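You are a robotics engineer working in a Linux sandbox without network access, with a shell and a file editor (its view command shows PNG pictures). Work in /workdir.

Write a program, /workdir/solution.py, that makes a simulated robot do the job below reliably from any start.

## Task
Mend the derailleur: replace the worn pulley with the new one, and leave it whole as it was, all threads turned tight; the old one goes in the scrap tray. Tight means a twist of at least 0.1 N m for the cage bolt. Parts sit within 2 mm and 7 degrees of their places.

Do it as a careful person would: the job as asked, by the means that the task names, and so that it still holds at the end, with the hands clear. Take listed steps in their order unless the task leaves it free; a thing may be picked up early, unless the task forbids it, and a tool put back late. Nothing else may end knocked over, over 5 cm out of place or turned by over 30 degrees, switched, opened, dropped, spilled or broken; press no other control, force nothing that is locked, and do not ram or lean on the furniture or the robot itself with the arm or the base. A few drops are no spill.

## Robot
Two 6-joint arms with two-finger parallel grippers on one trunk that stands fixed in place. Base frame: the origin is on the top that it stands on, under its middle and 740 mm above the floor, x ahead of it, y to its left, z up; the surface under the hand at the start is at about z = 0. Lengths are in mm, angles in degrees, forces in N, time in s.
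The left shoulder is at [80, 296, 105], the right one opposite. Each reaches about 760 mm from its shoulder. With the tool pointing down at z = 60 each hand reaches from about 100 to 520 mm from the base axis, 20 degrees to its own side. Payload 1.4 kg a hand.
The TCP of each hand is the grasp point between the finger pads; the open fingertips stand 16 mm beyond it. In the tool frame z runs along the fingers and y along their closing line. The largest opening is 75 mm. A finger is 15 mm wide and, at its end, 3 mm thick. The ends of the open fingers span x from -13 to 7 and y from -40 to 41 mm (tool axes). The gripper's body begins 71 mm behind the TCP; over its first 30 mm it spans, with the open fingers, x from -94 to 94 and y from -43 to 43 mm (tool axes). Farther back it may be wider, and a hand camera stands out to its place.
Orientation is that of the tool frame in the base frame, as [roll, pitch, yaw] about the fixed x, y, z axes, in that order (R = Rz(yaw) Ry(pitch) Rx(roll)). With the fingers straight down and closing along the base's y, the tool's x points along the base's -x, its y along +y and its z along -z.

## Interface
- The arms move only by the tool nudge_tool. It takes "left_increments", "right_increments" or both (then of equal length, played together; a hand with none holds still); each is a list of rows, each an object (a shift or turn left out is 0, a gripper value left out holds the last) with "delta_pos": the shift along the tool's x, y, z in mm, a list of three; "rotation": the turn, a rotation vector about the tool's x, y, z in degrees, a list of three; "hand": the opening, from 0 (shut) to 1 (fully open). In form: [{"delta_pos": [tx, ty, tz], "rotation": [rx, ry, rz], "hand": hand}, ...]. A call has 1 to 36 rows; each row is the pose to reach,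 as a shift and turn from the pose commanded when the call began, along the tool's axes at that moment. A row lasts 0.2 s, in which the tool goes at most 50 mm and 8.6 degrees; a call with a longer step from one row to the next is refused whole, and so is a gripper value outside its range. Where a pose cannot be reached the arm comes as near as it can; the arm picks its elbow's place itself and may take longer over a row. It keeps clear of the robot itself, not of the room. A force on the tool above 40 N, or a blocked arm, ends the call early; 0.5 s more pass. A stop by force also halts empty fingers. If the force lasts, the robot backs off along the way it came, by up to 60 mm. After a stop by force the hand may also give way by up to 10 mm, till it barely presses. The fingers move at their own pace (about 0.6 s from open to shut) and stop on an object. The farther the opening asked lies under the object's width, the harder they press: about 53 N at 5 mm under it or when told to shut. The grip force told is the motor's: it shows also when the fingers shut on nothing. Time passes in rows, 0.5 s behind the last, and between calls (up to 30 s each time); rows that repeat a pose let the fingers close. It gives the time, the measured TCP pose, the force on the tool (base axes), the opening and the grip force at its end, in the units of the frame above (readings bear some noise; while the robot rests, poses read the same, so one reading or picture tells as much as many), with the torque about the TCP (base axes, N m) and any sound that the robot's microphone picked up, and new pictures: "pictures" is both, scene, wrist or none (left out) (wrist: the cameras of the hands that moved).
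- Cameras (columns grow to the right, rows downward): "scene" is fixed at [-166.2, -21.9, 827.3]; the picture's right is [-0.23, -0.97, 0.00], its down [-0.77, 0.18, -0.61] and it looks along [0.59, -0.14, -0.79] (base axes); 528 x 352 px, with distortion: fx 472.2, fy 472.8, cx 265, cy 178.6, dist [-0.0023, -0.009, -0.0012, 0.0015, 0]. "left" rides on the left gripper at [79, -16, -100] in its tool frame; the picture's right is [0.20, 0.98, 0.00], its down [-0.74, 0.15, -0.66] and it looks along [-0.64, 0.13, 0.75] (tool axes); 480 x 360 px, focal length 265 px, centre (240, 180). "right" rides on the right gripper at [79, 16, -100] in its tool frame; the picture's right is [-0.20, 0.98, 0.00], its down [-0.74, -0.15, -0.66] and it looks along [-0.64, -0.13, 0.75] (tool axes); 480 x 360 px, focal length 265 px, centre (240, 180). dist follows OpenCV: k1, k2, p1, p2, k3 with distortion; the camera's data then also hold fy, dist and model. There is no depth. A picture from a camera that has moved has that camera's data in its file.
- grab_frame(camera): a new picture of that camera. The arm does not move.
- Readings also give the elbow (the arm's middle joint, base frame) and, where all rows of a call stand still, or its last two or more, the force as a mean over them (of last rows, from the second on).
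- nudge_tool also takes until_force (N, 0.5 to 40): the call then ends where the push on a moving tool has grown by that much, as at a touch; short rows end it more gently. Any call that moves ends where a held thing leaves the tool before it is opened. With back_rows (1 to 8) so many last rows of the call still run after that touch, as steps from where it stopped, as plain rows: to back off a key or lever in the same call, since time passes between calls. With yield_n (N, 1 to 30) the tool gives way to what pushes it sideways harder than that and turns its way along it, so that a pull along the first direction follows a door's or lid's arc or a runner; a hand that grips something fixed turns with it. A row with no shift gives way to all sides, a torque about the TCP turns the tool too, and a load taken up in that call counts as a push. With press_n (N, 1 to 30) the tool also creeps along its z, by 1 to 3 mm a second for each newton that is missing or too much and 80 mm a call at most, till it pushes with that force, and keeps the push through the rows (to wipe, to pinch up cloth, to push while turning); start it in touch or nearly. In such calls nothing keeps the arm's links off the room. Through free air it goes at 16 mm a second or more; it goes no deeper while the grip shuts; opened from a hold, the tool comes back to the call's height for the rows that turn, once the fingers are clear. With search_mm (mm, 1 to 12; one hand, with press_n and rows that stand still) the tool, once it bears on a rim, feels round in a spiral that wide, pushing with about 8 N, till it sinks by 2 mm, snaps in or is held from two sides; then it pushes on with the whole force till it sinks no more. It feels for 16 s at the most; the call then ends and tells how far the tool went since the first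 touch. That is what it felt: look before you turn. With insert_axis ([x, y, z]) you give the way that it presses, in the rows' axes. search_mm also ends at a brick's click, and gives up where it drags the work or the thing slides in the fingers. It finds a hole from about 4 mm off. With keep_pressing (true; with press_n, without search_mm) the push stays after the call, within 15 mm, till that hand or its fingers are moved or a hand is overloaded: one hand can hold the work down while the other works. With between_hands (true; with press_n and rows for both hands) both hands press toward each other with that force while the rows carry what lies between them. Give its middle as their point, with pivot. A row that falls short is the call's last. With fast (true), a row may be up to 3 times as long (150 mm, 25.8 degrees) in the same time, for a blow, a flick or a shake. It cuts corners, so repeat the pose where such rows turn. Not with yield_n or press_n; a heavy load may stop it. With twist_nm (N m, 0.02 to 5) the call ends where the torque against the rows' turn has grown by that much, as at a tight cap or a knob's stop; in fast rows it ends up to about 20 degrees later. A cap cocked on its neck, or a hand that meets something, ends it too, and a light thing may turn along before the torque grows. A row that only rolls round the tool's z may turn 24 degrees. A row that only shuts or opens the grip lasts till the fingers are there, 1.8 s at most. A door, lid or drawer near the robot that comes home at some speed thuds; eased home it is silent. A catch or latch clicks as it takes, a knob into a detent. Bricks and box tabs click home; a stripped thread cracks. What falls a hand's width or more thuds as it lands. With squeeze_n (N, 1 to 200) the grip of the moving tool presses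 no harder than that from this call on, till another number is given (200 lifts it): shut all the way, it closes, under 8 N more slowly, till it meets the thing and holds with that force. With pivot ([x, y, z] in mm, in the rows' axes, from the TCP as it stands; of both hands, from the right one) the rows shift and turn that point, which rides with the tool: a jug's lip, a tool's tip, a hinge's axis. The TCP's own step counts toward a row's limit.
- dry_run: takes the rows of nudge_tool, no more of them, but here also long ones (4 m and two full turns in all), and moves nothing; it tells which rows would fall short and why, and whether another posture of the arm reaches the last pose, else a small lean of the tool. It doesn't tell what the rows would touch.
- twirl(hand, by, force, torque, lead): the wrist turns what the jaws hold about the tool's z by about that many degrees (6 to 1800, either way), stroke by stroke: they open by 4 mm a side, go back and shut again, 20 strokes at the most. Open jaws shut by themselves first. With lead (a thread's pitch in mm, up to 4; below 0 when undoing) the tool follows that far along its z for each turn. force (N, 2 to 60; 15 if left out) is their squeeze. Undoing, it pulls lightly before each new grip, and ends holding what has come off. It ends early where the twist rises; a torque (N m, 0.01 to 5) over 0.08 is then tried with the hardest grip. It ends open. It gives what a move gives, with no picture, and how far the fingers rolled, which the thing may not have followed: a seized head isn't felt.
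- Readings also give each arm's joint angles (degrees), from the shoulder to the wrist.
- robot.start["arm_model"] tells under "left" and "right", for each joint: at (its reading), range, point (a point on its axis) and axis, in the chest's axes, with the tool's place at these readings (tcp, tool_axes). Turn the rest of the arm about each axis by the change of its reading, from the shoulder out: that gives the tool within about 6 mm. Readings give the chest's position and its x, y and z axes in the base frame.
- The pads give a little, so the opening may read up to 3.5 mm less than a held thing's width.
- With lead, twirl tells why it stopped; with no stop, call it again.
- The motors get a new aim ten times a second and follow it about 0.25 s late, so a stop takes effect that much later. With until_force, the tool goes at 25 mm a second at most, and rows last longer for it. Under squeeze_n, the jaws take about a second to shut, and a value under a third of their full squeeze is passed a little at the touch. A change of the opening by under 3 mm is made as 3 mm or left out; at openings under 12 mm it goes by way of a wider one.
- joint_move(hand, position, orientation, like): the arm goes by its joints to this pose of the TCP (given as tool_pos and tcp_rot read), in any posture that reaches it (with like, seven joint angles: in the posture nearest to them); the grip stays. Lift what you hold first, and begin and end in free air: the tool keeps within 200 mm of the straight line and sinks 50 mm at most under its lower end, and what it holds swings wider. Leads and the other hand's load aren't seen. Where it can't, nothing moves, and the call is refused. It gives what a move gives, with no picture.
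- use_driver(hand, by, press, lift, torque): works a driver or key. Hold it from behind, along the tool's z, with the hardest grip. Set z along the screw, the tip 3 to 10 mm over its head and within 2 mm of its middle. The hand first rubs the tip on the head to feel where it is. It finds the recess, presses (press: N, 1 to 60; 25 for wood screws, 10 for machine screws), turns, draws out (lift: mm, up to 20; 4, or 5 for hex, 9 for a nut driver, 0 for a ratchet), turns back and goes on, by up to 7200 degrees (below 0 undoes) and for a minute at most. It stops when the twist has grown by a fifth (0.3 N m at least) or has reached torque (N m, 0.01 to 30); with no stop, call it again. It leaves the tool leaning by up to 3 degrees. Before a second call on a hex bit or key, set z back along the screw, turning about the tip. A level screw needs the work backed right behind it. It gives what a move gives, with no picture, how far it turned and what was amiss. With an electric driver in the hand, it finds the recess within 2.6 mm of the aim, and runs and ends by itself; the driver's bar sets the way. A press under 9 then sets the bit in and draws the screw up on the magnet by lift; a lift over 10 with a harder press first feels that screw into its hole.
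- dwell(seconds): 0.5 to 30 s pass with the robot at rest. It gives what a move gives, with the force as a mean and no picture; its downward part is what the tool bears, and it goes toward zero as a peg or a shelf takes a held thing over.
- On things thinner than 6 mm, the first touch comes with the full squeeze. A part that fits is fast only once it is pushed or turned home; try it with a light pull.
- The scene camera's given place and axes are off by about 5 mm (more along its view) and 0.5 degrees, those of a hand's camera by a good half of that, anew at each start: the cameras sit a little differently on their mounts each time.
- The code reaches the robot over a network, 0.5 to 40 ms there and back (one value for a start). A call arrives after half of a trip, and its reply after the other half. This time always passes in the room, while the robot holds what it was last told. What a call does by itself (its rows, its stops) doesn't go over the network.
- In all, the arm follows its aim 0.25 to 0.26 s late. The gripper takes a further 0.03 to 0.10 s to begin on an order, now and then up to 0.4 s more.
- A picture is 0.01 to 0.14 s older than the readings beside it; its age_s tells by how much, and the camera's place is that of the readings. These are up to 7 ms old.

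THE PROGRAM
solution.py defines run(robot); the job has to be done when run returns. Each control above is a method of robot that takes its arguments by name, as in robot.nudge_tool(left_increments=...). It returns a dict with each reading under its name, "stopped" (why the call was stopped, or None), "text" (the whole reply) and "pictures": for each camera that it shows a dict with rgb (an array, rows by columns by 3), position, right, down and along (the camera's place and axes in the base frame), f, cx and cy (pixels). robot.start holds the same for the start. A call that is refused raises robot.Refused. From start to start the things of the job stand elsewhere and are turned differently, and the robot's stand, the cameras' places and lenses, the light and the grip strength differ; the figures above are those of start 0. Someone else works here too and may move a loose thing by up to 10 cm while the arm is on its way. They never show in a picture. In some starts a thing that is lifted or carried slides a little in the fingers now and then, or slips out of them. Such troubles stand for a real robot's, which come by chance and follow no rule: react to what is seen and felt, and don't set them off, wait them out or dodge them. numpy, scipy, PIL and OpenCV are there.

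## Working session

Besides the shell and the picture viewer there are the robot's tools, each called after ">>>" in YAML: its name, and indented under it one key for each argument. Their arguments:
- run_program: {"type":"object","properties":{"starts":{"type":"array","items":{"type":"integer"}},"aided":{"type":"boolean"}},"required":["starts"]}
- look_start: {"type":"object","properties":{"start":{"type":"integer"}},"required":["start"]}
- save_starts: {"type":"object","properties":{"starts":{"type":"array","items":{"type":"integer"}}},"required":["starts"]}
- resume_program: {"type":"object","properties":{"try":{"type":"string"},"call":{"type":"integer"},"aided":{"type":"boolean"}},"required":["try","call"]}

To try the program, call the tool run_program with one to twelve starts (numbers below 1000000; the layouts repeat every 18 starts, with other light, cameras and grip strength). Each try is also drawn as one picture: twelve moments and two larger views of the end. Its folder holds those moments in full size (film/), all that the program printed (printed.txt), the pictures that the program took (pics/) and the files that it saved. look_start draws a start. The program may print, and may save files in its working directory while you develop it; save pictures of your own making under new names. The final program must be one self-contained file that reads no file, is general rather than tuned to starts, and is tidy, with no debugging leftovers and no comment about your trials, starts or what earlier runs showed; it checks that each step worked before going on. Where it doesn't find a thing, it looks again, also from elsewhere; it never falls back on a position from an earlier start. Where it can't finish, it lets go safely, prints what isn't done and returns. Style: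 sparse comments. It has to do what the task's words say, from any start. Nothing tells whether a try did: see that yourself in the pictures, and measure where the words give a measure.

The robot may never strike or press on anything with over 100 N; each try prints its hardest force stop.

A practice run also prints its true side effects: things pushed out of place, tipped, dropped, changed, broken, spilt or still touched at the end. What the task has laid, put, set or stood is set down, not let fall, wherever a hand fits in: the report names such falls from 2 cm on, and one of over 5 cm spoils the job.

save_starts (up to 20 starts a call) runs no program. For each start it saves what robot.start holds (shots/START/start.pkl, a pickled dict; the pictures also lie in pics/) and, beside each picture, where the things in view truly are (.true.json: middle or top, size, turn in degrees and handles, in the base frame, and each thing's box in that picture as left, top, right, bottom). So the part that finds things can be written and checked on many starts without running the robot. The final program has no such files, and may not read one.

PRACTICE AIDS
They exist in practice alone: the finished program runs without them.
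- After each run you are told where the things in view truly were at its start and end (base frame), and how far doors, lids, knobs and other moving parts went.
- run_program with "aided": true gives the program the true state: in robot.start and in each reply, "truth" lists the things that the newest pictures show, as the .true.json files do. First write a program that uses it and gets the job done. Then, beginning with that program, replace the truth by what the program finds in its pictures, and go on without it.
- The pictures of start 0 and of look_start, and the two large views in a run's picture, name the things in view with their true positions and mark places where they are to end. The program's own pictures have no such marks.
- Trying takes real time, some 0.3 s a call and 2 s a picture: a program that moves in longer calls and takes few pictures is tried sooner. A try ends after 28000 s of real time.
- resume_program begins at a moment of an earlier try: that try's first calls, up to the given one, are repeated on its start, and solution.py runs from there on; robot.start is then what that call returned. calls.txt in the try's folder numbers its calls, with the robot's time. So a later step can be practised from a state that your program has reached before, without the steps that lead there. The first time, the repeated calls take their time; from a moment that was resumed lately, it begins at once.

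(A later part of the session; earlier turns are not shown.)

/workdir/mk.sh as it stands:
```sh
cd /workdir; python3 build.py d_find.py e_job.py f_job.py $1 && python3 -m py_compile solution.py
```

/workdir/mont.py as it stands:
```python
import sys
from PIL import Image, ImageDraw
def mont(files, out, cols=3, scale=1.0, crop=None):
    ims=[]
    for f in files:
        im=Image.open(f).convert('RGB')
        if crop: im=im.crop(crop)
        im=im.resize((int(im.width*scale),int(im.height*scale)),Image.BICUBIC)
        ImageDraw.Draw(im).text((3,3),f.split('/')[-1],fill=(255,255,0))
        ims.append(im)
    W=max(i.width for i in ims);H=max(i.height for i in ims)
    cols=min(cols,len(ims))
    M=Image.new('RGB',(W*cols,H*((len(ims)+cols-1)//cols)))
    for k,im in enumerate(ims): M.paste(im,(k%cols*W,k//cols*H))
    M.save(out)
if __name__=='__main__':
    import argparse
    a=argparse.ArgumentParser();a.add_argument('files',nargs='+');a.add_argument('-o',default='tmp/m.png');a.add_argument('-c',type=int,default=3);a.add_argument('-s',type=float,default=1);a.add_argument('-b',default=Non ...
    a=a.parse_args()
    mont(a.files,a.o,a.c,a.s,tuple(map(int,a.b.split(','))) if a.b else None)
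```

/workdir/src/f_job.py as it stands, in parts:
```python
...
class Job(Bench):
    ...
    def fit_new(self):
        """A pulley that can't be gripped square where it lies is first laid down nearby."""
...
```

View /workdir/runs/078_start950771/film.png

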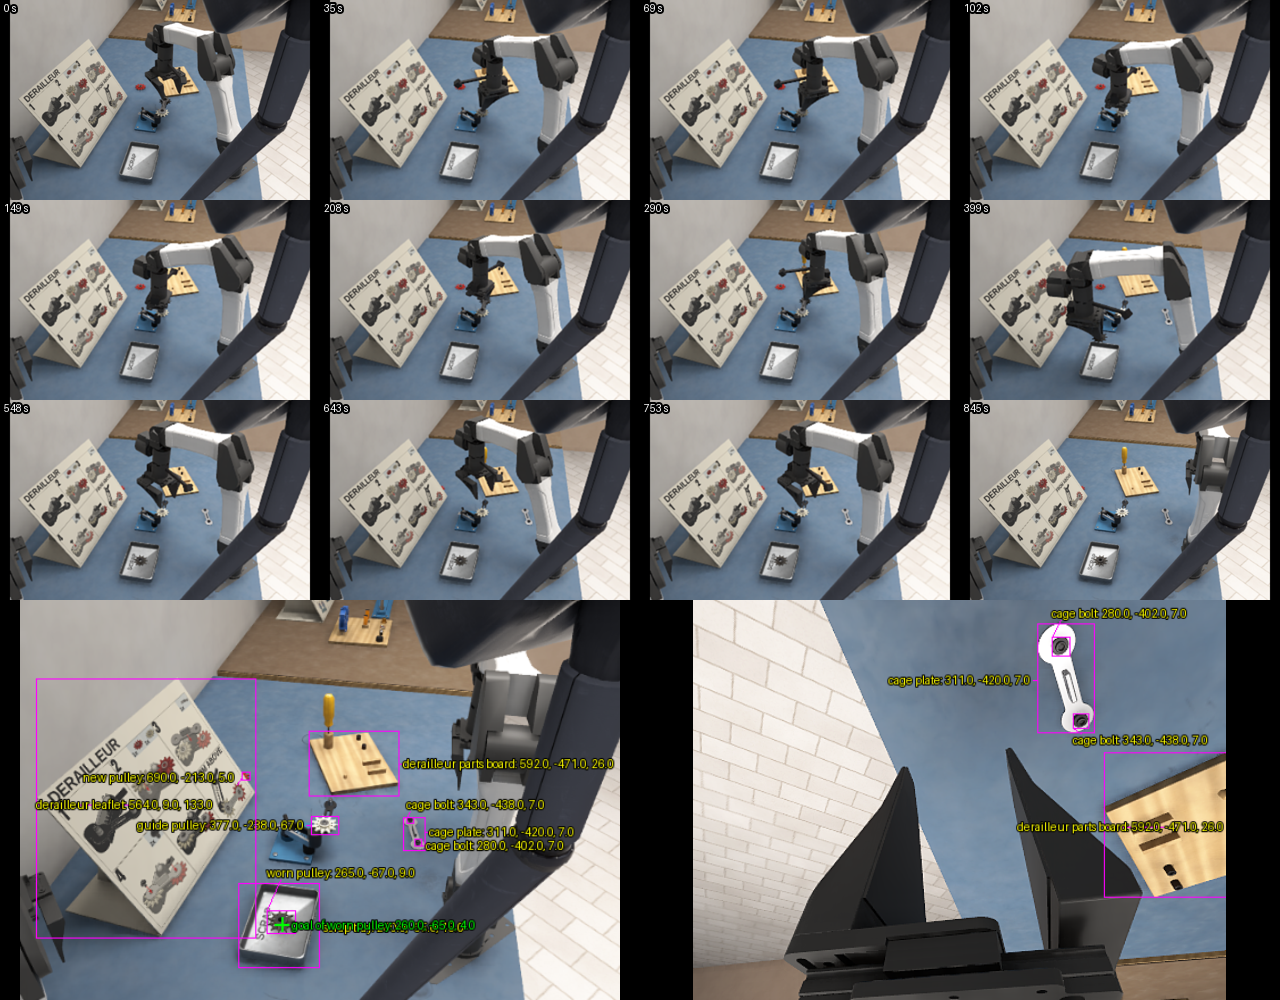

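```bash
cd /workdir && cut -c1-170 runs/078_start950771/calls.txt | sed -n '1,3p;225,340p'; cat src/b_vision.py | head -150
```

```text
1 1.1 s nudge_tool
2 2.3 s nudge_tool
3 2.3 s grab_frame
225 276.7 s nudge_tool
226 277.4 s nudge_tool
227 280.6 s nudge_tool
228 281.9 s nudge_tool
229 282.6 s nudge_tool
230 285.7 s nudge_tool
231 285.8 s grab_frame
232 286.6 s nudge_tool
233 287.3 s nudge_tool
234 288.3 s nudge_tool
235 289.8 s nudge_tool
236 290.5 s nudge_tool
237 293.6 s nudge_tool
238 294.9 s nudge_tool
239 295.6 s nudge_tool
240 298.8 s nudge_tool
241 298.8 s grab_frame
242 299.5 s nudge_tool
243 300.3 s nudge_tool
244 301.8 s nudge_tool
245 302.5 s nudge_tool
246 305.6 s nudge_tool
247 307.0 s nudge_tool
248 307.7 s nudge_tool
249 310.8 s nudge_tool
250 310.8 s grab_frame
251 311.6 s nudge_tool
252 312.3 s nudge_tool
253 313.8 s nudge_tool
254 314.6 s nudge_tool
255 317.7 s nudge_tool
256 318.8 s nudge_tool
257 319.5 s nudge_tool
258 322.7 s nudge_tool
259 322.7 s grab_frame
260 323.4 s nudge_tool
261 325.0 s nudge_tool
262 325.7 s nudge_tool
263 328.4 s nudge_tool
264 329.7 s nudge_tool
265 330.5 s nudge_tool
266 333.2 s nudge_tool
267 333.2 s grab_frame
268 334.4 s nudge_tool
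269 335.5 s nudge_tool
270 338.4 s nudge_tool
271 338.4 s grab_frame
272 341.0 s nudge_tool
273 341.0 s grab_frame
274 341.8 s nudge_tool
275 342.5 s nudge_tool
276 343.2 s nudge_tool
277 343.9 s nudge_tool
278 344.7 s nudge_tool
279 345.4 s nudge_tool
280 345.4 s grab_frame
281 346.1 s nudge_tool
282 346.9 s nudge_tool
283 347.6 s nudge_tool
284 348.9 s nudge_tool
285 349.6 s nudge_tool
286 351.6 s nudge_tool
287 354.6 s nudge_tool
288 354.6 s grab_frame
289 355.6 s nudge_tool
290 358.7 s nudge_tool
291 359.4 s nudge_tool
292 361.3 s nudge_tool
293 362.9 s nudge_tool
294 365.0 s nudge_tool
295 366.7 s nudge_tool
296 368.2 s nudge_tool
297 369.6 s nudge_tool
298 371.1 s nudge_tool
299 373.2 s nudge_tool
300 373.2 s grab_frame
301 374.2 s nudge_tool
302 374.9 s nudge_tool
303 375.6 s nudge_tool
304 376.4 s nudge_tool
305 377.1 s nudge_tool
306 377.9 s nudge_tool
307 378.6 s nudge_tool
308 378.6 s grab_frame
309 379.5 s nudge_tool
310 380.4 s nudge_tool
311 381.1 s nudge_tool
312 381.9 s nudge_tool
313 382.6 s nudge_tool
314 382.6 s grab_frame
315 383.4 s nudge_tool
316 384.2 s nudge_tool
317 384.9 s nudge_tool
318 386.4 s nudge_tool
319 387.2 s nudge_tool
320 389.2 s nudge_tool
321 392.1 s nudge_tool
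322 392.1 s grab_frame
323 393.2 s nudge_tool
324 397.8 s nudge_tool
325 398.5 s nudge_tool
326 398.6 s grab_frame
327 399.5 s nudge_tool
328 401.4 s nudge_tool
329 402.9 s nudge_tool
330 404.8 s nudge_tool
331 406.6 s nudge_tool
332 408.1 s nudge_tool
333 409.1 s nudge_tool
334 409.1 s grab_frame
335 412.4 s nudge_tool
336 415.1 s nudge_tool
337 417.7 s nudge_tool
338 417.7 s grab_frame
339 421.1 s nudge_tool
340 422.6 s nudge_tool

# ---------------------------------------------------------------- fitting outlines to pictures

class Picture:
    def __init__(self, data, width=OPEN):
        self.rgb = np.asarray(data['rgb'])
        self.image = cv2.GaussianBlur(self.rgb.astype(np.float32), (0, 0), 0.7)
        self.gain = np.clip(110 / (cv2.GaussianBlur(self.image.mean(2), (0, 0), 3) + 10), 1, 3)
        self.f, self.centre = float(data['f']), np.array([data['cx'], data['cy']], float)
        self.width = width
        self.blocked = np.zeros(self.rgb.shape[:2], np.uint8)
        self.camera, self.cover = None, []

    def pixels(self, points):
        """Of points in the camera's frame."""
        return self.centre + self.f * points[..., :2] / np.maximum(points[..., 2:], 1.0)

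    def project(self, points):
        return self.pixels(self.camera.inverse()(points))

    def hidden(self, points):
        return covered(points, self.camera.p, self.cover)

    def colours(self, pixels, order=cv2.INTER_CUBIC):
        at = (pixels - 0.5).astype(np.float32)
        return cv2.remap(self.image, at[..., 0], at[..., 1], order, borderMode=cv2.BORDER_REPLICATE)

    def cells(self, pixels):
        at = np.clip(pixels, 0, np.subtract(self.blocked.shape[::-1], 1)).astype(int)
        return at[..., 1], at[..., 0]

    def free(self, pixels):
        inside = (pixels > 3) & (pixels < np.subtract(self.blocked.shape[::-1], 3))
        return inside.all(-1) & (self.blocked[self.cells(pixels)] == 0)

    def block(self, points, margin=3):
        """Masks the hull of points in the camera's frame."""
        hull = cv2.convexHull(np.round(self.pixels(points)).astype(np.int32))
        cv2.fillConvexPoly(self.blocked, hull, 1)
        cv2.polylines(self.blocked, [hull], True, 1, 2 * margin)

    def block_fingers(self, mount):
        body = np.vstack([FINGER, [[6, 26, -70], [-55, 0, -60], [6, 0, -62]]]) + [0, self.width / 2, -TIP]
        for side in (-1, 1):
            for piece in ([0, 1, 2, 3, 4, 8], [0, 4, 5, 6, 7, 8]):
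                self.block(mount.inverse()(body[piece] * [1, side, 1]))
        self.blocked[int(self.centre[1] + 0.39 * self.f):] = 1

    def outline(self, edges, view, cover=()):
        """Pixels, outward normals and visibility of edges whose frame lies at view in the camera's."""
        pixels = self.pixels(view(edges.points))
        along = self.pixels(view(edges.points + 0.1 * edges.tangents)) - pixels
        along /= np.linalg.norm(along, axis=1, keepdims=True) + 1e-12
        eye = view.inverse().p
        sight = eye - edges.points
        facing = (edges.tangents[:, 1] * sight[:, 0] - edges.tangents[:, 0] * sight[:, 1]) / sight[:, 2]
        seen = self.free(pixels) & ~covered(edges.points, eye, cover) & (edges.wall * (facing - 0.08) <= 0)
        return pixels, along[:, ::-1] * [-1, 1], seen

    def find_steps(self, pixels, normals, step, reach):
        """Offsets along the normals to the best colour steps, and their strengths."""
        s = np.arange(-reach - 1, reach + 1.01, 0.5)
        line = pixels[:, None] + s[None, :, None] * normals[:, None]
        across = (normals[:, ::-1] * [1, -1])[:, None]
        profile = np.einsum('nsc,nc->ns', sum(self.colours(line + k * across) for k in (-0.7, 0, 0.7)) / 3, step)
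        slope = profile[:, :-2] - profile[:, 2:]
        left, middle, right, s = slope[:, :-2], slope[:, 1:-1], slope[:, 2:], s[2:-2]
        score = np.where((middle >= left) & (middle >= right), middle * np.exp(-0.6 * (s / reach) ** 2), 0)
        best = np.arange(len(pixels)), score.argmax(1)
        bend = np.minimum(left[best] - 2 * middle[best] + right[best], -1e-6)
        offset = s[best[1]] + np.clip(0.25 * (left[best] - right[best]) / bend, -0.5, 0.5)
        return offset, np.where(score[best] > 0, middle[best], 0) * self.gain[self.cells(pixels)]

    def match(self, pixels, normals, step, shifts):
        """How well an outline agrees with the picture at each of the shifts, from -1 to 1."""
        at = pixels[None] + shifts[:, None]
        change = self.colours(at - 1.3 * normals, cv2.INTER_LINEAR) - self.colours(at + 1.3 * normals, cv2.INTER_LINEAR)
        return (np.tanh(np.einsum('knc,nc->kn', change, step) * self.gain[self.cells(at)] / 35) * self.free(at)).mean(1)


def pixel_grid(reach, pitch=1.0):
    s = np.arange(-reach, reach + 0.01, pitch)
    return np.stack(np.meshgrid(s, s), -1).reshape(-1, 2)


class Fit:
    """Least squares for parameters x, from the prior x = 0 with the given covariance.
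    layout(x) lists (picture, edges, view, cover) for all that is to be matched."""
    NOISE = 0.3

    def __init__(self, layout, covariance, search=0, reaches=(3, 2, 1.5, 1.5)):
        self.layout = layout
        self.prior = np.linalg.inv(covariance)
        self.x = np.zeros(len(covariance))
        self.information = np.zeros_like(self.prior)
        self.names, self.good = np.zeros(0, object), np.zeros(0, bool)
        shift = self.best_shift(search) if search else 0.0
        for reach in reaches:
            self.improve(reach, shift)
            shift = 0.0
        self.covariance = np.linalg.inv(self.prior + self.information)

    def best_shift(self, search):
        shifts = pixel_grid(search, 1.0 if search < 10 else 1.5)
        total = -0.02 * (shifts ** 2).sum(1) / search ** 2
        for picture, edges, view, cover in self.layout(self.x):
            pixels, normals, seen = picture.outline(edges, view, cover)
            if seen.any():
                total = total + seen.sum() / 100 * picture.match(pixels[seen], normals[seen], edges.step[seen], shifts)
        return shifts[total.argmax()]

    def pixels(self, x):
        return np.vstack([picture.pixels(view(edges.points)) for picture, edges, view, _ in self.layout(x)])

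    def improve(self, reach, shift):
        rows = []
        for picture, edges, view, cover in self.layout(self.x):
            pixels, normals, seen = picture.outline(edges, view, cover)
            pixels = pixels + shift
            offset, strength = picture.find_steps(pixels, normals, edges.step, reach)
            rows.append((pixels + offset[:, None] * normals, normals, seen & picture.free(pixels), strength,
                         np.sign(edges.step.sum(1).round(2)), edges.name))
        found, normals, seen, strength, glare, names = (np.concatenate(column) for column in zip(*rows))
        now = self.pixels(self.x)
        slopes = np.stack([((self.pixels(self.x + 0.01 * d) - now) * normals).sum(1) / 0.01
                           for d in np.eye(len(self.x))] + [glare], 1)
        gap = ((found - now) * normals).sum(1)
        # The last unknown is how far bright things spread over dark ones.
        prior = np.pad(self.prior, (0, 1))
        prior[-1, -1] = 1 / 0.2 ** 2
        trust = seen * np.clip((strength - 5) / 8, 0, 1)
        noise = max(self.NOISE, reach / 5)
        weight = trust / noise ** 2
        for _ in range(5):
            normal = slopes.T @ (slopes * weight[:, None])
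            step = np.linalg.solve(normal + prior, slopes.T @ (weight * gap) - prior @ np.r_[self.x, 0])
            miss = gap - slopes @ step
            weight = trust / noise ** 2 / (1 + (miss / (1.5 * noise)) ** 2) ** 2
        self.x = self.x + step[:-1]
        self.information = normal[:-1, :-1] - np.outer(normal[:-1, -1], normal[-1, :-1]) / (normal + prior)[-1, -1]
        self.names, self.good = names[seen], ((trust > 0.3) & (abs(miss) < 0.6))[seen]

    def count(self, *names):
        return int(self.good[np.isin(self.names, names)].sum() if names else self.good.sum())

    def share(self, *names):
        return self.count(*names) / max(1, np.isin(self.names, names).sum() if names else len(self.good))


def spread(*sigmas):
```

```bash
cd /workdir && ls runs/078_start950771/pics/*.png | sed -n '70,110p'; sed -n 1,200p src/a_geom.py
```

```text
runs/078_start950771/pics/421_right.png
runs/078_start950771/pics/423_right.png
runs/078_start950771/pics/426_right.png
runs/078_start950771/pics/428_right.png
runs/078_start950771/pics/430_right.png
runs/078_start950771/pics/432_right.png
runs/078_start950771/pics/434_right.png
runs/078_start950771/pics/436_right.png
runs/078_start950771/pics/438_right.png
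runs/078_start950771/pics/440_right.png
runs/078_start950771/pics/442_right.png
runs/078_start950771/pics/444_right.png
runs/078_start950771/pics/446_right.png
runs/078_start950771/pics/448_right.png
runs/078_start950771/pics/450_right.png
runs/078_start950771/pics/453_right.png
runs/078_start950771/pics/455_right.png
runs/078_start950771/pics/457_right.png
runs/078_start950771/pics/459_right.png
runs/078_start950771/pics/461_right.png
runs/078_start950771/pics/464_right.png
runs/078_start950771/pics/466_right.png
runs/078_start950771/pics/468_right.png
runs/078_start950771/pics/470_right.png
runs/078_start950771/pics/472_right.png
runs/078_start950771/pics/474_right.png
runs/078_start950771/pics/476_right.png
runs/078_start950771/pics/479_right.png
runs/078_start950771/pics/481_right.png
runs/078_start950771/pics/483_right.png
runs/078_start950771/pics/485_right.png
runs/078_start950771/pics/487_right.png
runs/078_start950771/pics/489_right.png
runs/078_start950771/pics/491_right.png
runs/078_start950771/pics/493_right.png
runs/078_start950771/pics/495_right.png
runs/078_start950771/pics/497_right.png
runs/078_start950771/pics/499_right.png
runs/078_start950771/pics/501_right.png
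runs/078_start950771/pics/503_right.png
runs/078_start950771/pics/506_right.png
"""Replaces a derailleur's worn pulley with the right hand, guided by its hand camera."""
from itertools import chain

import cv2
import numpy as np
from scipy.spatial.transform import Rotation

UP = np.array([0., 0., 1.])
TIP = 16.0
OPEN = 75.0
CAMERA_POS = np.array([79., 16., -100.])
CAMERA_ROT = Rotation.from_matrix(np.array(
    [[-0.2021, 0.9794, 0.0], [-0.7383, -0.1524, -0.657], [-0.6434, -0.1328, 0.7539]]).T).as_matrix()


class Trouble(Exception):
    pass


def turn(vector):
    return Rotation.from_rotvec(vector, degrees=True).as_matrix()


def turn_vector(matrix):
    return Rotation.from_matrix(matrix).as_rotvec(degrees=True)


def spin(angle):
    return turn([0, 0, angle])


def unit(v):
    return np.asarray(v, float) / (np.linalg.norm(v) + 1e-12)


def heading(v):
    return float(np.degrees(np.arctan2(v[1], v[0])))


def wrap(angle, period=360.0):
    return (angle + period / 2) % period - period / 2


def down(yaw):
    """Fingers down; the camera then looks toward the heading yaw."""
    return spin(yaw) @ np.diag([-1., 1., -1.])


class Pose:
    def __init__(self, p=(0, 0, 0), R=np.eye(3)):
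        self.p, self.R = np.array(p, float), np.array(R, float)

    def __matmul__(self, other):
        return Pose(self.p + self.R @ other.p, self.R @ other.R)

    def __call__(self, points):
        return np.asarray(points, float) @ self.R.T + self.p

    def inverse(self):
        return Pose(-self.R.T @ self.p, self.R.T)

    def plus(self, step):
        """Shifted by step[:3] and turned on the spot by step[3:6], both in the outer axes."""
        return Pose(self.p + step[:3], turn(step[3:6]) @ self.R)

    def minus(self, other):
        return np.r_[self.p - other.p, turn_vector(self.R @ other.R.T)]

    def shifted(self, by):
        return Pose(self.p + by, self.R)

    def raised(self, by):
        return Pose(self.p + UP * by, self.R)

    def at_height(self, z):
        return Pose([self.p[0], self.p[1], z], self.R)

    @property
    def tilt(self):
        return float(np.degrees(np.arccos(min(1.0, abs(self.R[2, 2])))))


def line(a, b, n):
    return [a.plus(b.minus(a) * k / n) for k in range(1, n + 1)]


# ---------------------------------------------------------------- outlines

BRIGHT, DARK = np.full(3, 1 / 3), np.full(3, -1 / 3)
STEEL_ON_BLUE = np.array([0.6, 0.3, 0.0])
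BLUE_ON_TABLE = np.array([-0.8, 0.0, 0.4])
RED = np.array([0.65, -0.7, 0.0])


class Edges:
    """Points on outlines that run anticlockwise, with tangents and the colour step from outside to inside.
    The top of a side wall (wall 1) counts only where that wall is turned away, its foot (-1) only where it shows."""

    def __init__(self, points, tangents, step, name, wall=1):
        n = len(points)
        self.points, self.tangents = np.asarray(points, float), np.asarray(tangents, float)
        self.step = np.broadcast_to(step, (n, 3))
        self.name = np.broadcast_to(np.asarray(name, object), n)
        self.wall = np.broadcast_to(wall, n)

    def fields(self):
        return self.points, self.tangents, self.step, self.name, self.wall

    def __add__(self, other):
        return Edges(*(np.concatenate(pair) for pair in zip(self.fields(), other.fields())))

    def __getitem__(self, which):
        return Edges(*(field[which] for field in self.fields()))

    def placed(self, pose):
        return Edges(pose(self.points), self.tangents @ pose.R.T, self.step, self.name, self.wall)


def join(parts):
    parts = list(parts)
    return sum(parts[1:], parts[0])


def path(corners, counts, step, name, wall=1, trim=0.1):
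    corners = np.asarray(corners, float)
    points, tangents = [], []
    for a, b, n in zip(corners[:-1], corners[1:], np.broadcast_to(counts, len(corners) - 1)):
        for k in range(n):
            points.append(a + (b - a) * (trim + (1 - 2 * trim) * (k + 0.5) / n))
            tangents.append(unit(b - a))
    return Edges(points, tangents, step, name, wall)


def arc(centre, radius, n, step, name, wall=1, span=(0, 360)):
    a = np.radians(span[0] + (span[1] - span[0]) * (np.arange(n) + 0.5) / n)
    return Edges(np.c_[np.cos(a), np.sin(a), 0 * a] * radius + centre,
                 np.c_[-np.sin(a), np.cos(a), 0 * a], step, name, wall)


def hexagon(centre, flat, n, step, name):
    a = np.radians(30 + 60 * np.arange(7))
    return path(np.c_[np.cos(a), np.sin(a), 0 * a] * flat / 0.866 + centre, n, step, name, trim=0.15)


def teeth(z, tip, tip_half, root_half, step, name):
    tooth = path([[20, -root_half, z], [tip, -tip_half, z], [tip, tip_half, z], [20, root_half, z]],
                 [2, 1, 2], step, name, trim=0.15)
    return join(tooth.placed(Pose(R=spin(k * TOOTH))) for k in range(11))


# The derailleur's frame: origin on the table under the guide pulley, x toward the other pulley.
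TOOTH = 360 / 11
SPAN = 72.0
PULLEY_Z, PLATE_Z, HEAD_Z, RIB_Z = 62.0, 76.0, 81.0, 87.0
STAND = join([hexagon([x, y, 10.2], 4.4, 2, STEEL_ON_BLUE, 'screw') for x in (-38, 59.7) for y in (28.3, 91.2)]
             + [hexagon([18, 78, 47.35], 6.4, 3, BRIGHT, 'knuckle'),
                path([[-49, 16.9, 6.6], [71.2, 16.9, 6.6], [71.2, 102.2, 6.6], [-49, 102.2, 6.6], [-49, 16.9, 6.6]],
                     14, BLUE_ON_TABLE, 'base', trim=0.03)])
STAND_COVER = [(64, (0, 0), (0, 0), 26), (60, (0, 0), (SPAN, 0), 11), (58, (-17, 14), (-17, 14), 16),
               (45, (-17, 14), (18, 78), 15), (32, (-17, 14), (18, 78), 16), (20, (18, 78), (18, 78), 13),
               (38, (18, 78), (46, 88), 5)]
# Pulleys have their origin at the foot of the bore, the plate at the middle of its top face.
GUIDE = teeth(6.68, 26.05, 1.78, 2.7, BRIGHT, 'guide')
WORN = teeth(6.5, 24.78, 0.78, 1.54, DARK, 'worn') + join(
    arc([0, 0, z], 17.3, 11, DARK, 'worn', wall) for z, wall in ((6.5, 1), (3.5, -1)))
NEW = teeth(6.65, 26.0, 1.66, 2.6, RED, 'new') + arc([0, 0, 10.65], 9.04, 20, -RED, 'ring', wall=0)
PLATE = join([arc([-SPAN / 2, 0, 0], 14.7, 30, BRIGHT, 'plate', span=(37, 323)),
              arc([SPAN / 2, 0, 0], 14.7, 30, BRIGHT, 'plate', span=(-143, 143)),
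              path([[-20, -7.8, 0], [20, -7.8, 0]], 12, BRIGHT, 'plate', trim=0),
              path([[20, 7.8, 0], [-20, 7.8, 0]], 12, BRIGHT, 'plate', trim=0)])
INNER = join([arc([SPAN, 0, 62], 12.7, 24, DARK, 'inner', span=(-135, 135)),
              path([[29, -7.8, 62], [60, -7.8, 62]], 8, DARK, 'inner', trim=0),
              path([[60, 7.8, 62], [29, 7.8, 62]], 8, DARK, 'inner', trim=0)])
PLATE_COVER = [(-1, (-36, 0), (-36, 0), 16), (-1, (36, 0), (36, 0), 16), (-1, (-36, 0), (36, 0), 9)] + [
    (z, (-11, 0), (11, 0), 3.5) for z in (4, 8, 11)]
PLATE_SEAT = Pose([SPAN / 2, 0, PLATE_Z])
FLANGE = arc([0, 0, 0.6], 6.67, 24, DARK, 'flange', wall=0)
# The finger on the tool's +y side, shut: far root, far tip, near tip, outer tip, knee, shoulder.
FINGER = np.array([[-51.1, 1.87, -37.4], [-6.6, 0, 15.2], [5.45, 0.2, 15.95], [6.14, 2.64, 16.1],
                   [6.2, 7.45, -11.3], [6.4, 23.6, -50.3]])
# Upright columns, each given as height, two ends and radius.
STAND_SOLIDS = [(73, (0, 0), (0, 0), 26.5), (76, (0, 0), (SPAN, 0), 13), (59, (-17, 14), (-17, 14), 17),
                (48, (-17, 14), (18, 78), 17), (43, (18, 78), (48, 89), 7), (43, (18, 78), (14, 104), 7)]
LEAFLET_SIZE, LEAFLET_FACE = (420, 265), unit([0, -2, 1])


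def off_line(points, a, b):
    """Level distances from a segment."""
    d, points = np.subtract(b, a), points[..., :2] - a
    along = np.clip(points @ d / (d @ d + 1e-9), 0, 1)
    return np.linalg.norm(points - along[..., None] * d, axis=-1)


def covered(points, eye, cover):
    """Which points lie behind level capsules, each given as height, two ends and radius."""
    hidden = np.zeros(len(points), bool)
    for z, a, b, radius in cover:
        t = (z - points[:, 2]) / (eye[2] - points[:, 2])
        hidden |= (t > 1e-3) & (off_line(points + t[:, None] * (eye - points), a, b) < radius)
    return hidden
```

```bash
cd /workdir && ls runs/078_start950771/pics/*.png | sed -n '55,72p'; P=runs/078_start950771/pics; python3 mont.py $(ls $P/*_right.png | sed -n '58,81p') -c 4 -s 0.8 -b 0,0,480,300 -o tmp/m.png
```

```text
runs/078_start950771/pics/380_right.png
runs/078_start950771/pics/386_right.png
runs/078_start950771/pics/393_right.png
runs/078_start950771/pics/396_right.png
runs/078_start950771/pics/398_right.png
runs/078_start950771/pics/401_right.png
runs/078_start950771/pics/403_right.png
runs/078_start950771/pics/405_right.png
runs/078_start950771/pics/407_right.png
runs/078_start950771/pics/409_right.png
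runs/078_start950771/pics/411_right.png
runs/078_start950771/pics/413_right.png
runs/078_start950771/pics/415_right.png
runs/078_start950771/pics/417_right.png
runs/078_start950771/pics/419_right.png
runs/078_start950771/pics/421_right.png
runs/078_start950771/pics/423_right.png
runs/078_start950771/pics/426_right.png
```

View /workdir/tmp/m.png

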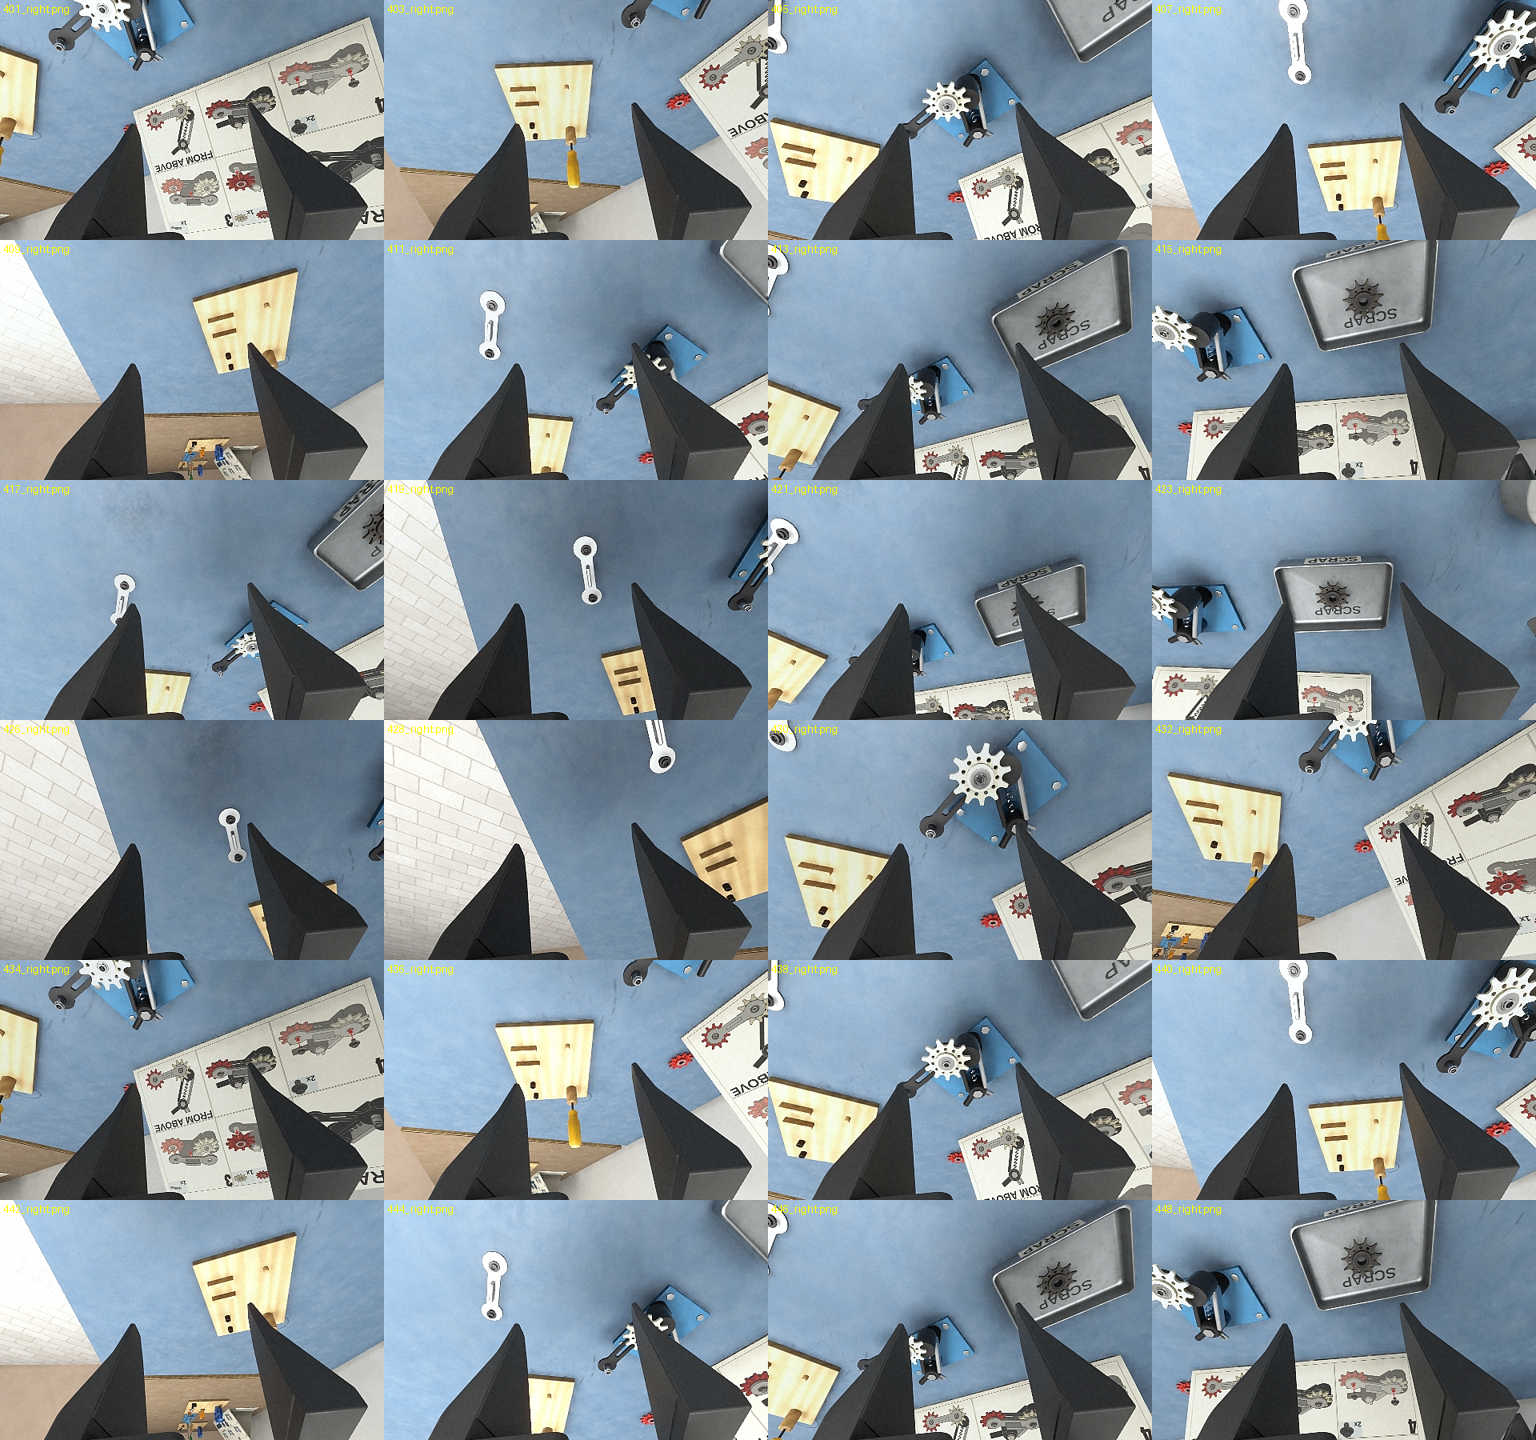

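```bash
cd /workdir && ls runs/*/step5.pkl | tail -40; ls tmp/*.py; sed -n 200,260p src/a_geom.py; cat config.py; cat build.py
```

```text
runs/039_start30/step5.pkl
runs/039_start33/step5.pkl
runs/039_start34/step5.pkl
runs/043_start36/step5.pkl
runs/043_start37/step5.pkl
runs/043_start39/step5.pkl
runs/043_start40/step5.pkl
runs/043_start42/step5.pkl
runs/043_start44/step5.pkl
runs/043_start45/step5.pkl
runs/043_start46/step5.pkl
runs/043_start49/step5.pkl
runs/043_start50/step5.pkl
runs/043_start51/step5.pkl
runs/043_start53/step5.pkl
runs/044_start54/step5.pkl
runs/044_start55/step5.pkl
runs/044_start57/step5.pkl
runs/044_start63/step5.pkl
runs/044_start64/step5.pkl
runs/044_start69/step5.pkl
runs/052_start0/step5.pkl
runs/052_start1/step5.pkl
runs/052_start5/step5.pkl
runs/052_start9/step5.pkl
runs/055_start54/step5.pkl
runs/056_start54/step5.pkl
runs/057_start54/step5.pkl
runs/058_start11/step5.pkl
runs/058_start16/step5.pkl
runs/058_start17/step5.pkl
runs/058_start2/step5.pkl
runs/058_start4/step5.pkl
runs/058_start6/step5.pkl
runs/059_start11/step5.pkl
runs/059_start12/step5.pkl
runs/059_start15/step5.pkl
runs/059_start3/step5.pkl
runs/059_start6/step5.pkl
runs/059_start8/step5.pkl
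tmp/a1.py
tmp/a10.py
tmp/a11.py
tmp/a12.py
tmp/a2.py
tmp/a3.py
tmp/a4.py
tmp/a5.py
tmp/a6.py
tmp/a7.py
tmp/a8.py
tmp/a9.py
tmp/ba0.py
tmp/der.py
tmp/ed.py
tmp/ends.py
tmp/f1.py
tmp/fing.py
tmp/fr.py
tmp/grip.py
tmp/kin.py
tmp/lay.py
tmp/o1.py
tmp/o2.py
tmp/o3.py
tmp/o4.py
tmp/red.py
tmp/t1.py
    return hidden


def moved_cover(cover, pose):
    return [(pose([*a, z])[2], pose([*a, z])[:2], pose([*b, z])[:2], r) for z, a, b, r in cover]


def finger_edges(width):
    parts = []
    for side in (-1, 1):
        corners = (FINGER + [0, width / 2, 0]) * [1, side, 1]
        corners[0] = corners[1] + 0.7 * (corners[0] - corners[1])
        far = int(width > (15 if side < 0 else 50))
        part = path(corners, [40 * far, 6 * far, 2 * (width > 8), 14, 24], DARK, 'finger', 0, 0.08)
        part.tangents = part.tangents * -side
        parts.append(part)
    return join(parts)


def hand_points(width):
    """Points on fingers, body, camera and wrist, in the fingertips' frame."""
    sections = (0, 7, 3), (13, 18, 5), (27, 30, 8), (40, 41, 13), (53, 52, 19), (66, 94, 24)
    fingers = [[x, side * (width / 2 + y), -back] for back, far, thick in sections
               for x in np.linspace(-far, 6.5, 2 + far // 16) for side in (-1, 1) for y in (0, thick)]
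    body = [[x, y, -back] for x in range(-94, 11, 26) for y in (-43, -15, 15, 43) for back in (87, 117)]
    camera = [[x, y, -back] for x in (40, 72, 102) for y in (0, 32) for back in (108, 141)]
    wrist = [[x - 44, y, -back] for x, y in ((40, 0), (-40, 0), (0, 40), (0, -40)) for back in (150, 190, 230)]
    return np.array(fingers + body + camera + wrist, float)
import sys
parts=['a_geom.py','b_vision.py','c_arm.py']+sys.argv[1:]
open('/workdir/solution.py','w').write(''.join(open('/workdir/src/'+p).read() for p in parts).rstrip()+'\n')
```

```bash
cd /workdir && cat > config.py <<'E'
last = 5
def once(job, g):
    g['TRIES'] = 2
    job.fit_new()
instead = {5: once}
E
sh mk.sh z_dev.py; cat tmp/o4.py | head -60; cat off.py
```

```text
import sys; sys.path.insert(0,'/workdir')
exec(open('/workdir/src/a_geom.py').read()); exec(open('/workdir/src/b_vision.py').read())
from dev import *
L=load('012_start1')
ims=[]
for z in (6.65,11):
    for i in (7,11,12,13):
        box=(38,-72,98,-12); s=6
        o=ortho(L[i]['rgb'],*L[i]['cam'],z,box,s)
        o=ogrid(o,box,s,st=10)
        c=(int((68.6-38)*s),int((41.7-12)*s))
        for r in ((26.1,18.5,14.7) if z<7 else (11.7,9,5.3)): cv2.circle(o,c,int(r*s),(0,255,0),1)
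        cv2.putText(o,f'{i} z{z}',(5,350),0,.5,(255,255,0)); ims.append(o)
for i,z in ((0,25),(4,25),(1,25),(4,4)):
    box=(-294,-50,-114,130); s=2
    o=ogrid(ortho(L[i]['rgb'],*L[i]['cam'],z,box,s),box,s,st=20)
    cv2.rectangle(o,(30,70),(330,290),(0,255,0)); ims.append(o)
tile(ims,4,'/workdir/tmp/m.png')
import pickle,time,types,numpy as np,cv2
from sv import load
from dev import tile
np.set_printoptions(suppress=True, precision=2, linewidth=200)
def module(*parts):
    m=types.ModuleType('m'); exec(compile(''.join(open('/workdir/src/'+p).read() for p in ('a_geom.py','b_vision.py','c_arm.py')+parts),'m','exec'),m.__dict__); return m
def setup(m,s):
    S=load(s); L=S['log']
    start=dict(L[0]['reply']); start['arm_model']=S['model']; start['chest position']=S['chest']
    a=m.Arm(types.SimpleNamespace(start=start))
    a.mount,share=m.find_mount([m.Picture(e['pic'],e['reply']['right_width']) for e in L[:2]])
    def pic(i):
        a.reply=L[i]['reply']; p=m.Picture(L[i]['pic'],a.width); p.camera=a.pose@a.mount; p.block_fingers(a.mount); return p
    T={}
    for e in L:
        for t in e['truth'] or []:
            if 'centre' in t: T[t['name']]=t
    return a,pic,T,share
```

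>>> run_program:
  starts: [950771]

```text
start 950771: the program ran to its end; ended at 636 s after 545 calls; force stops 0; side effects: none; picture: runs/080_start950771/film.png
truly, at the start (base frame, mm): guide pulley middle [377.0, -238.0, 67.0], turned -45.0 degrees; new pulley middle [647.0, -302.0, 5.0], turned -53.0 degrees; cage plate middle [402.0, -263.0, 80.0], turned -45.0 degrees; cage bolt middle [376.0, -238.0, 75.0], turned -45.0 degrees; cage bolt middle [427.0, -288.0, 75.0], turned -45.0 degrees; worn pulley middle [427.0, -289.0, 67.0], turned -45.0 degrees; scrap tray top [260.0, -65.0, 4.0], turned -45.0 degrees; derailleur parts board middle [592.0, -471.0, 26.0], turned -21.0 degrees; scrap tray middle [260.0, -65.0, 13.0], turned -45.0 degrees; derailleur leaflet middle [564.0, 9.0, 133.0], turned -51.0 degrees
truly, at the end (base frame, mm): guide pulley middle [377.0, -238.0, 67.0], turned -45.0 degrees; new pulley middle [427.0, -289.0, 67.0], turned -44.0 degrees; cage plate middle [310.0, -419.0, 7.0], turned -30.0 degrees; cage bolt middle [281.0, -401.0, 7.0], turned -74.0 degrees; cage bolt middle [343.0, -437.0, 7.0], turned 36.0 degrees; worn pulley middle [263.0, -69.0, 9.0], turned 22.0 degrees; scrap tray top [260.0, -65.0, 4.0], turned -45.0 degrees; scrap tray middle [260.0, -65.0, 13.0], turned -45.0 degrees; derailleur leaflet middle [564.0, 9.0, 133.0], turned -51.0 degrees; derailleur parts board middle [592.0, -471.0, 26.0], turned -21.0 degrees
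Setback: the new pulley isn't where it was.
Setback: the new pulley slipped out of the fingers.
ran through
```

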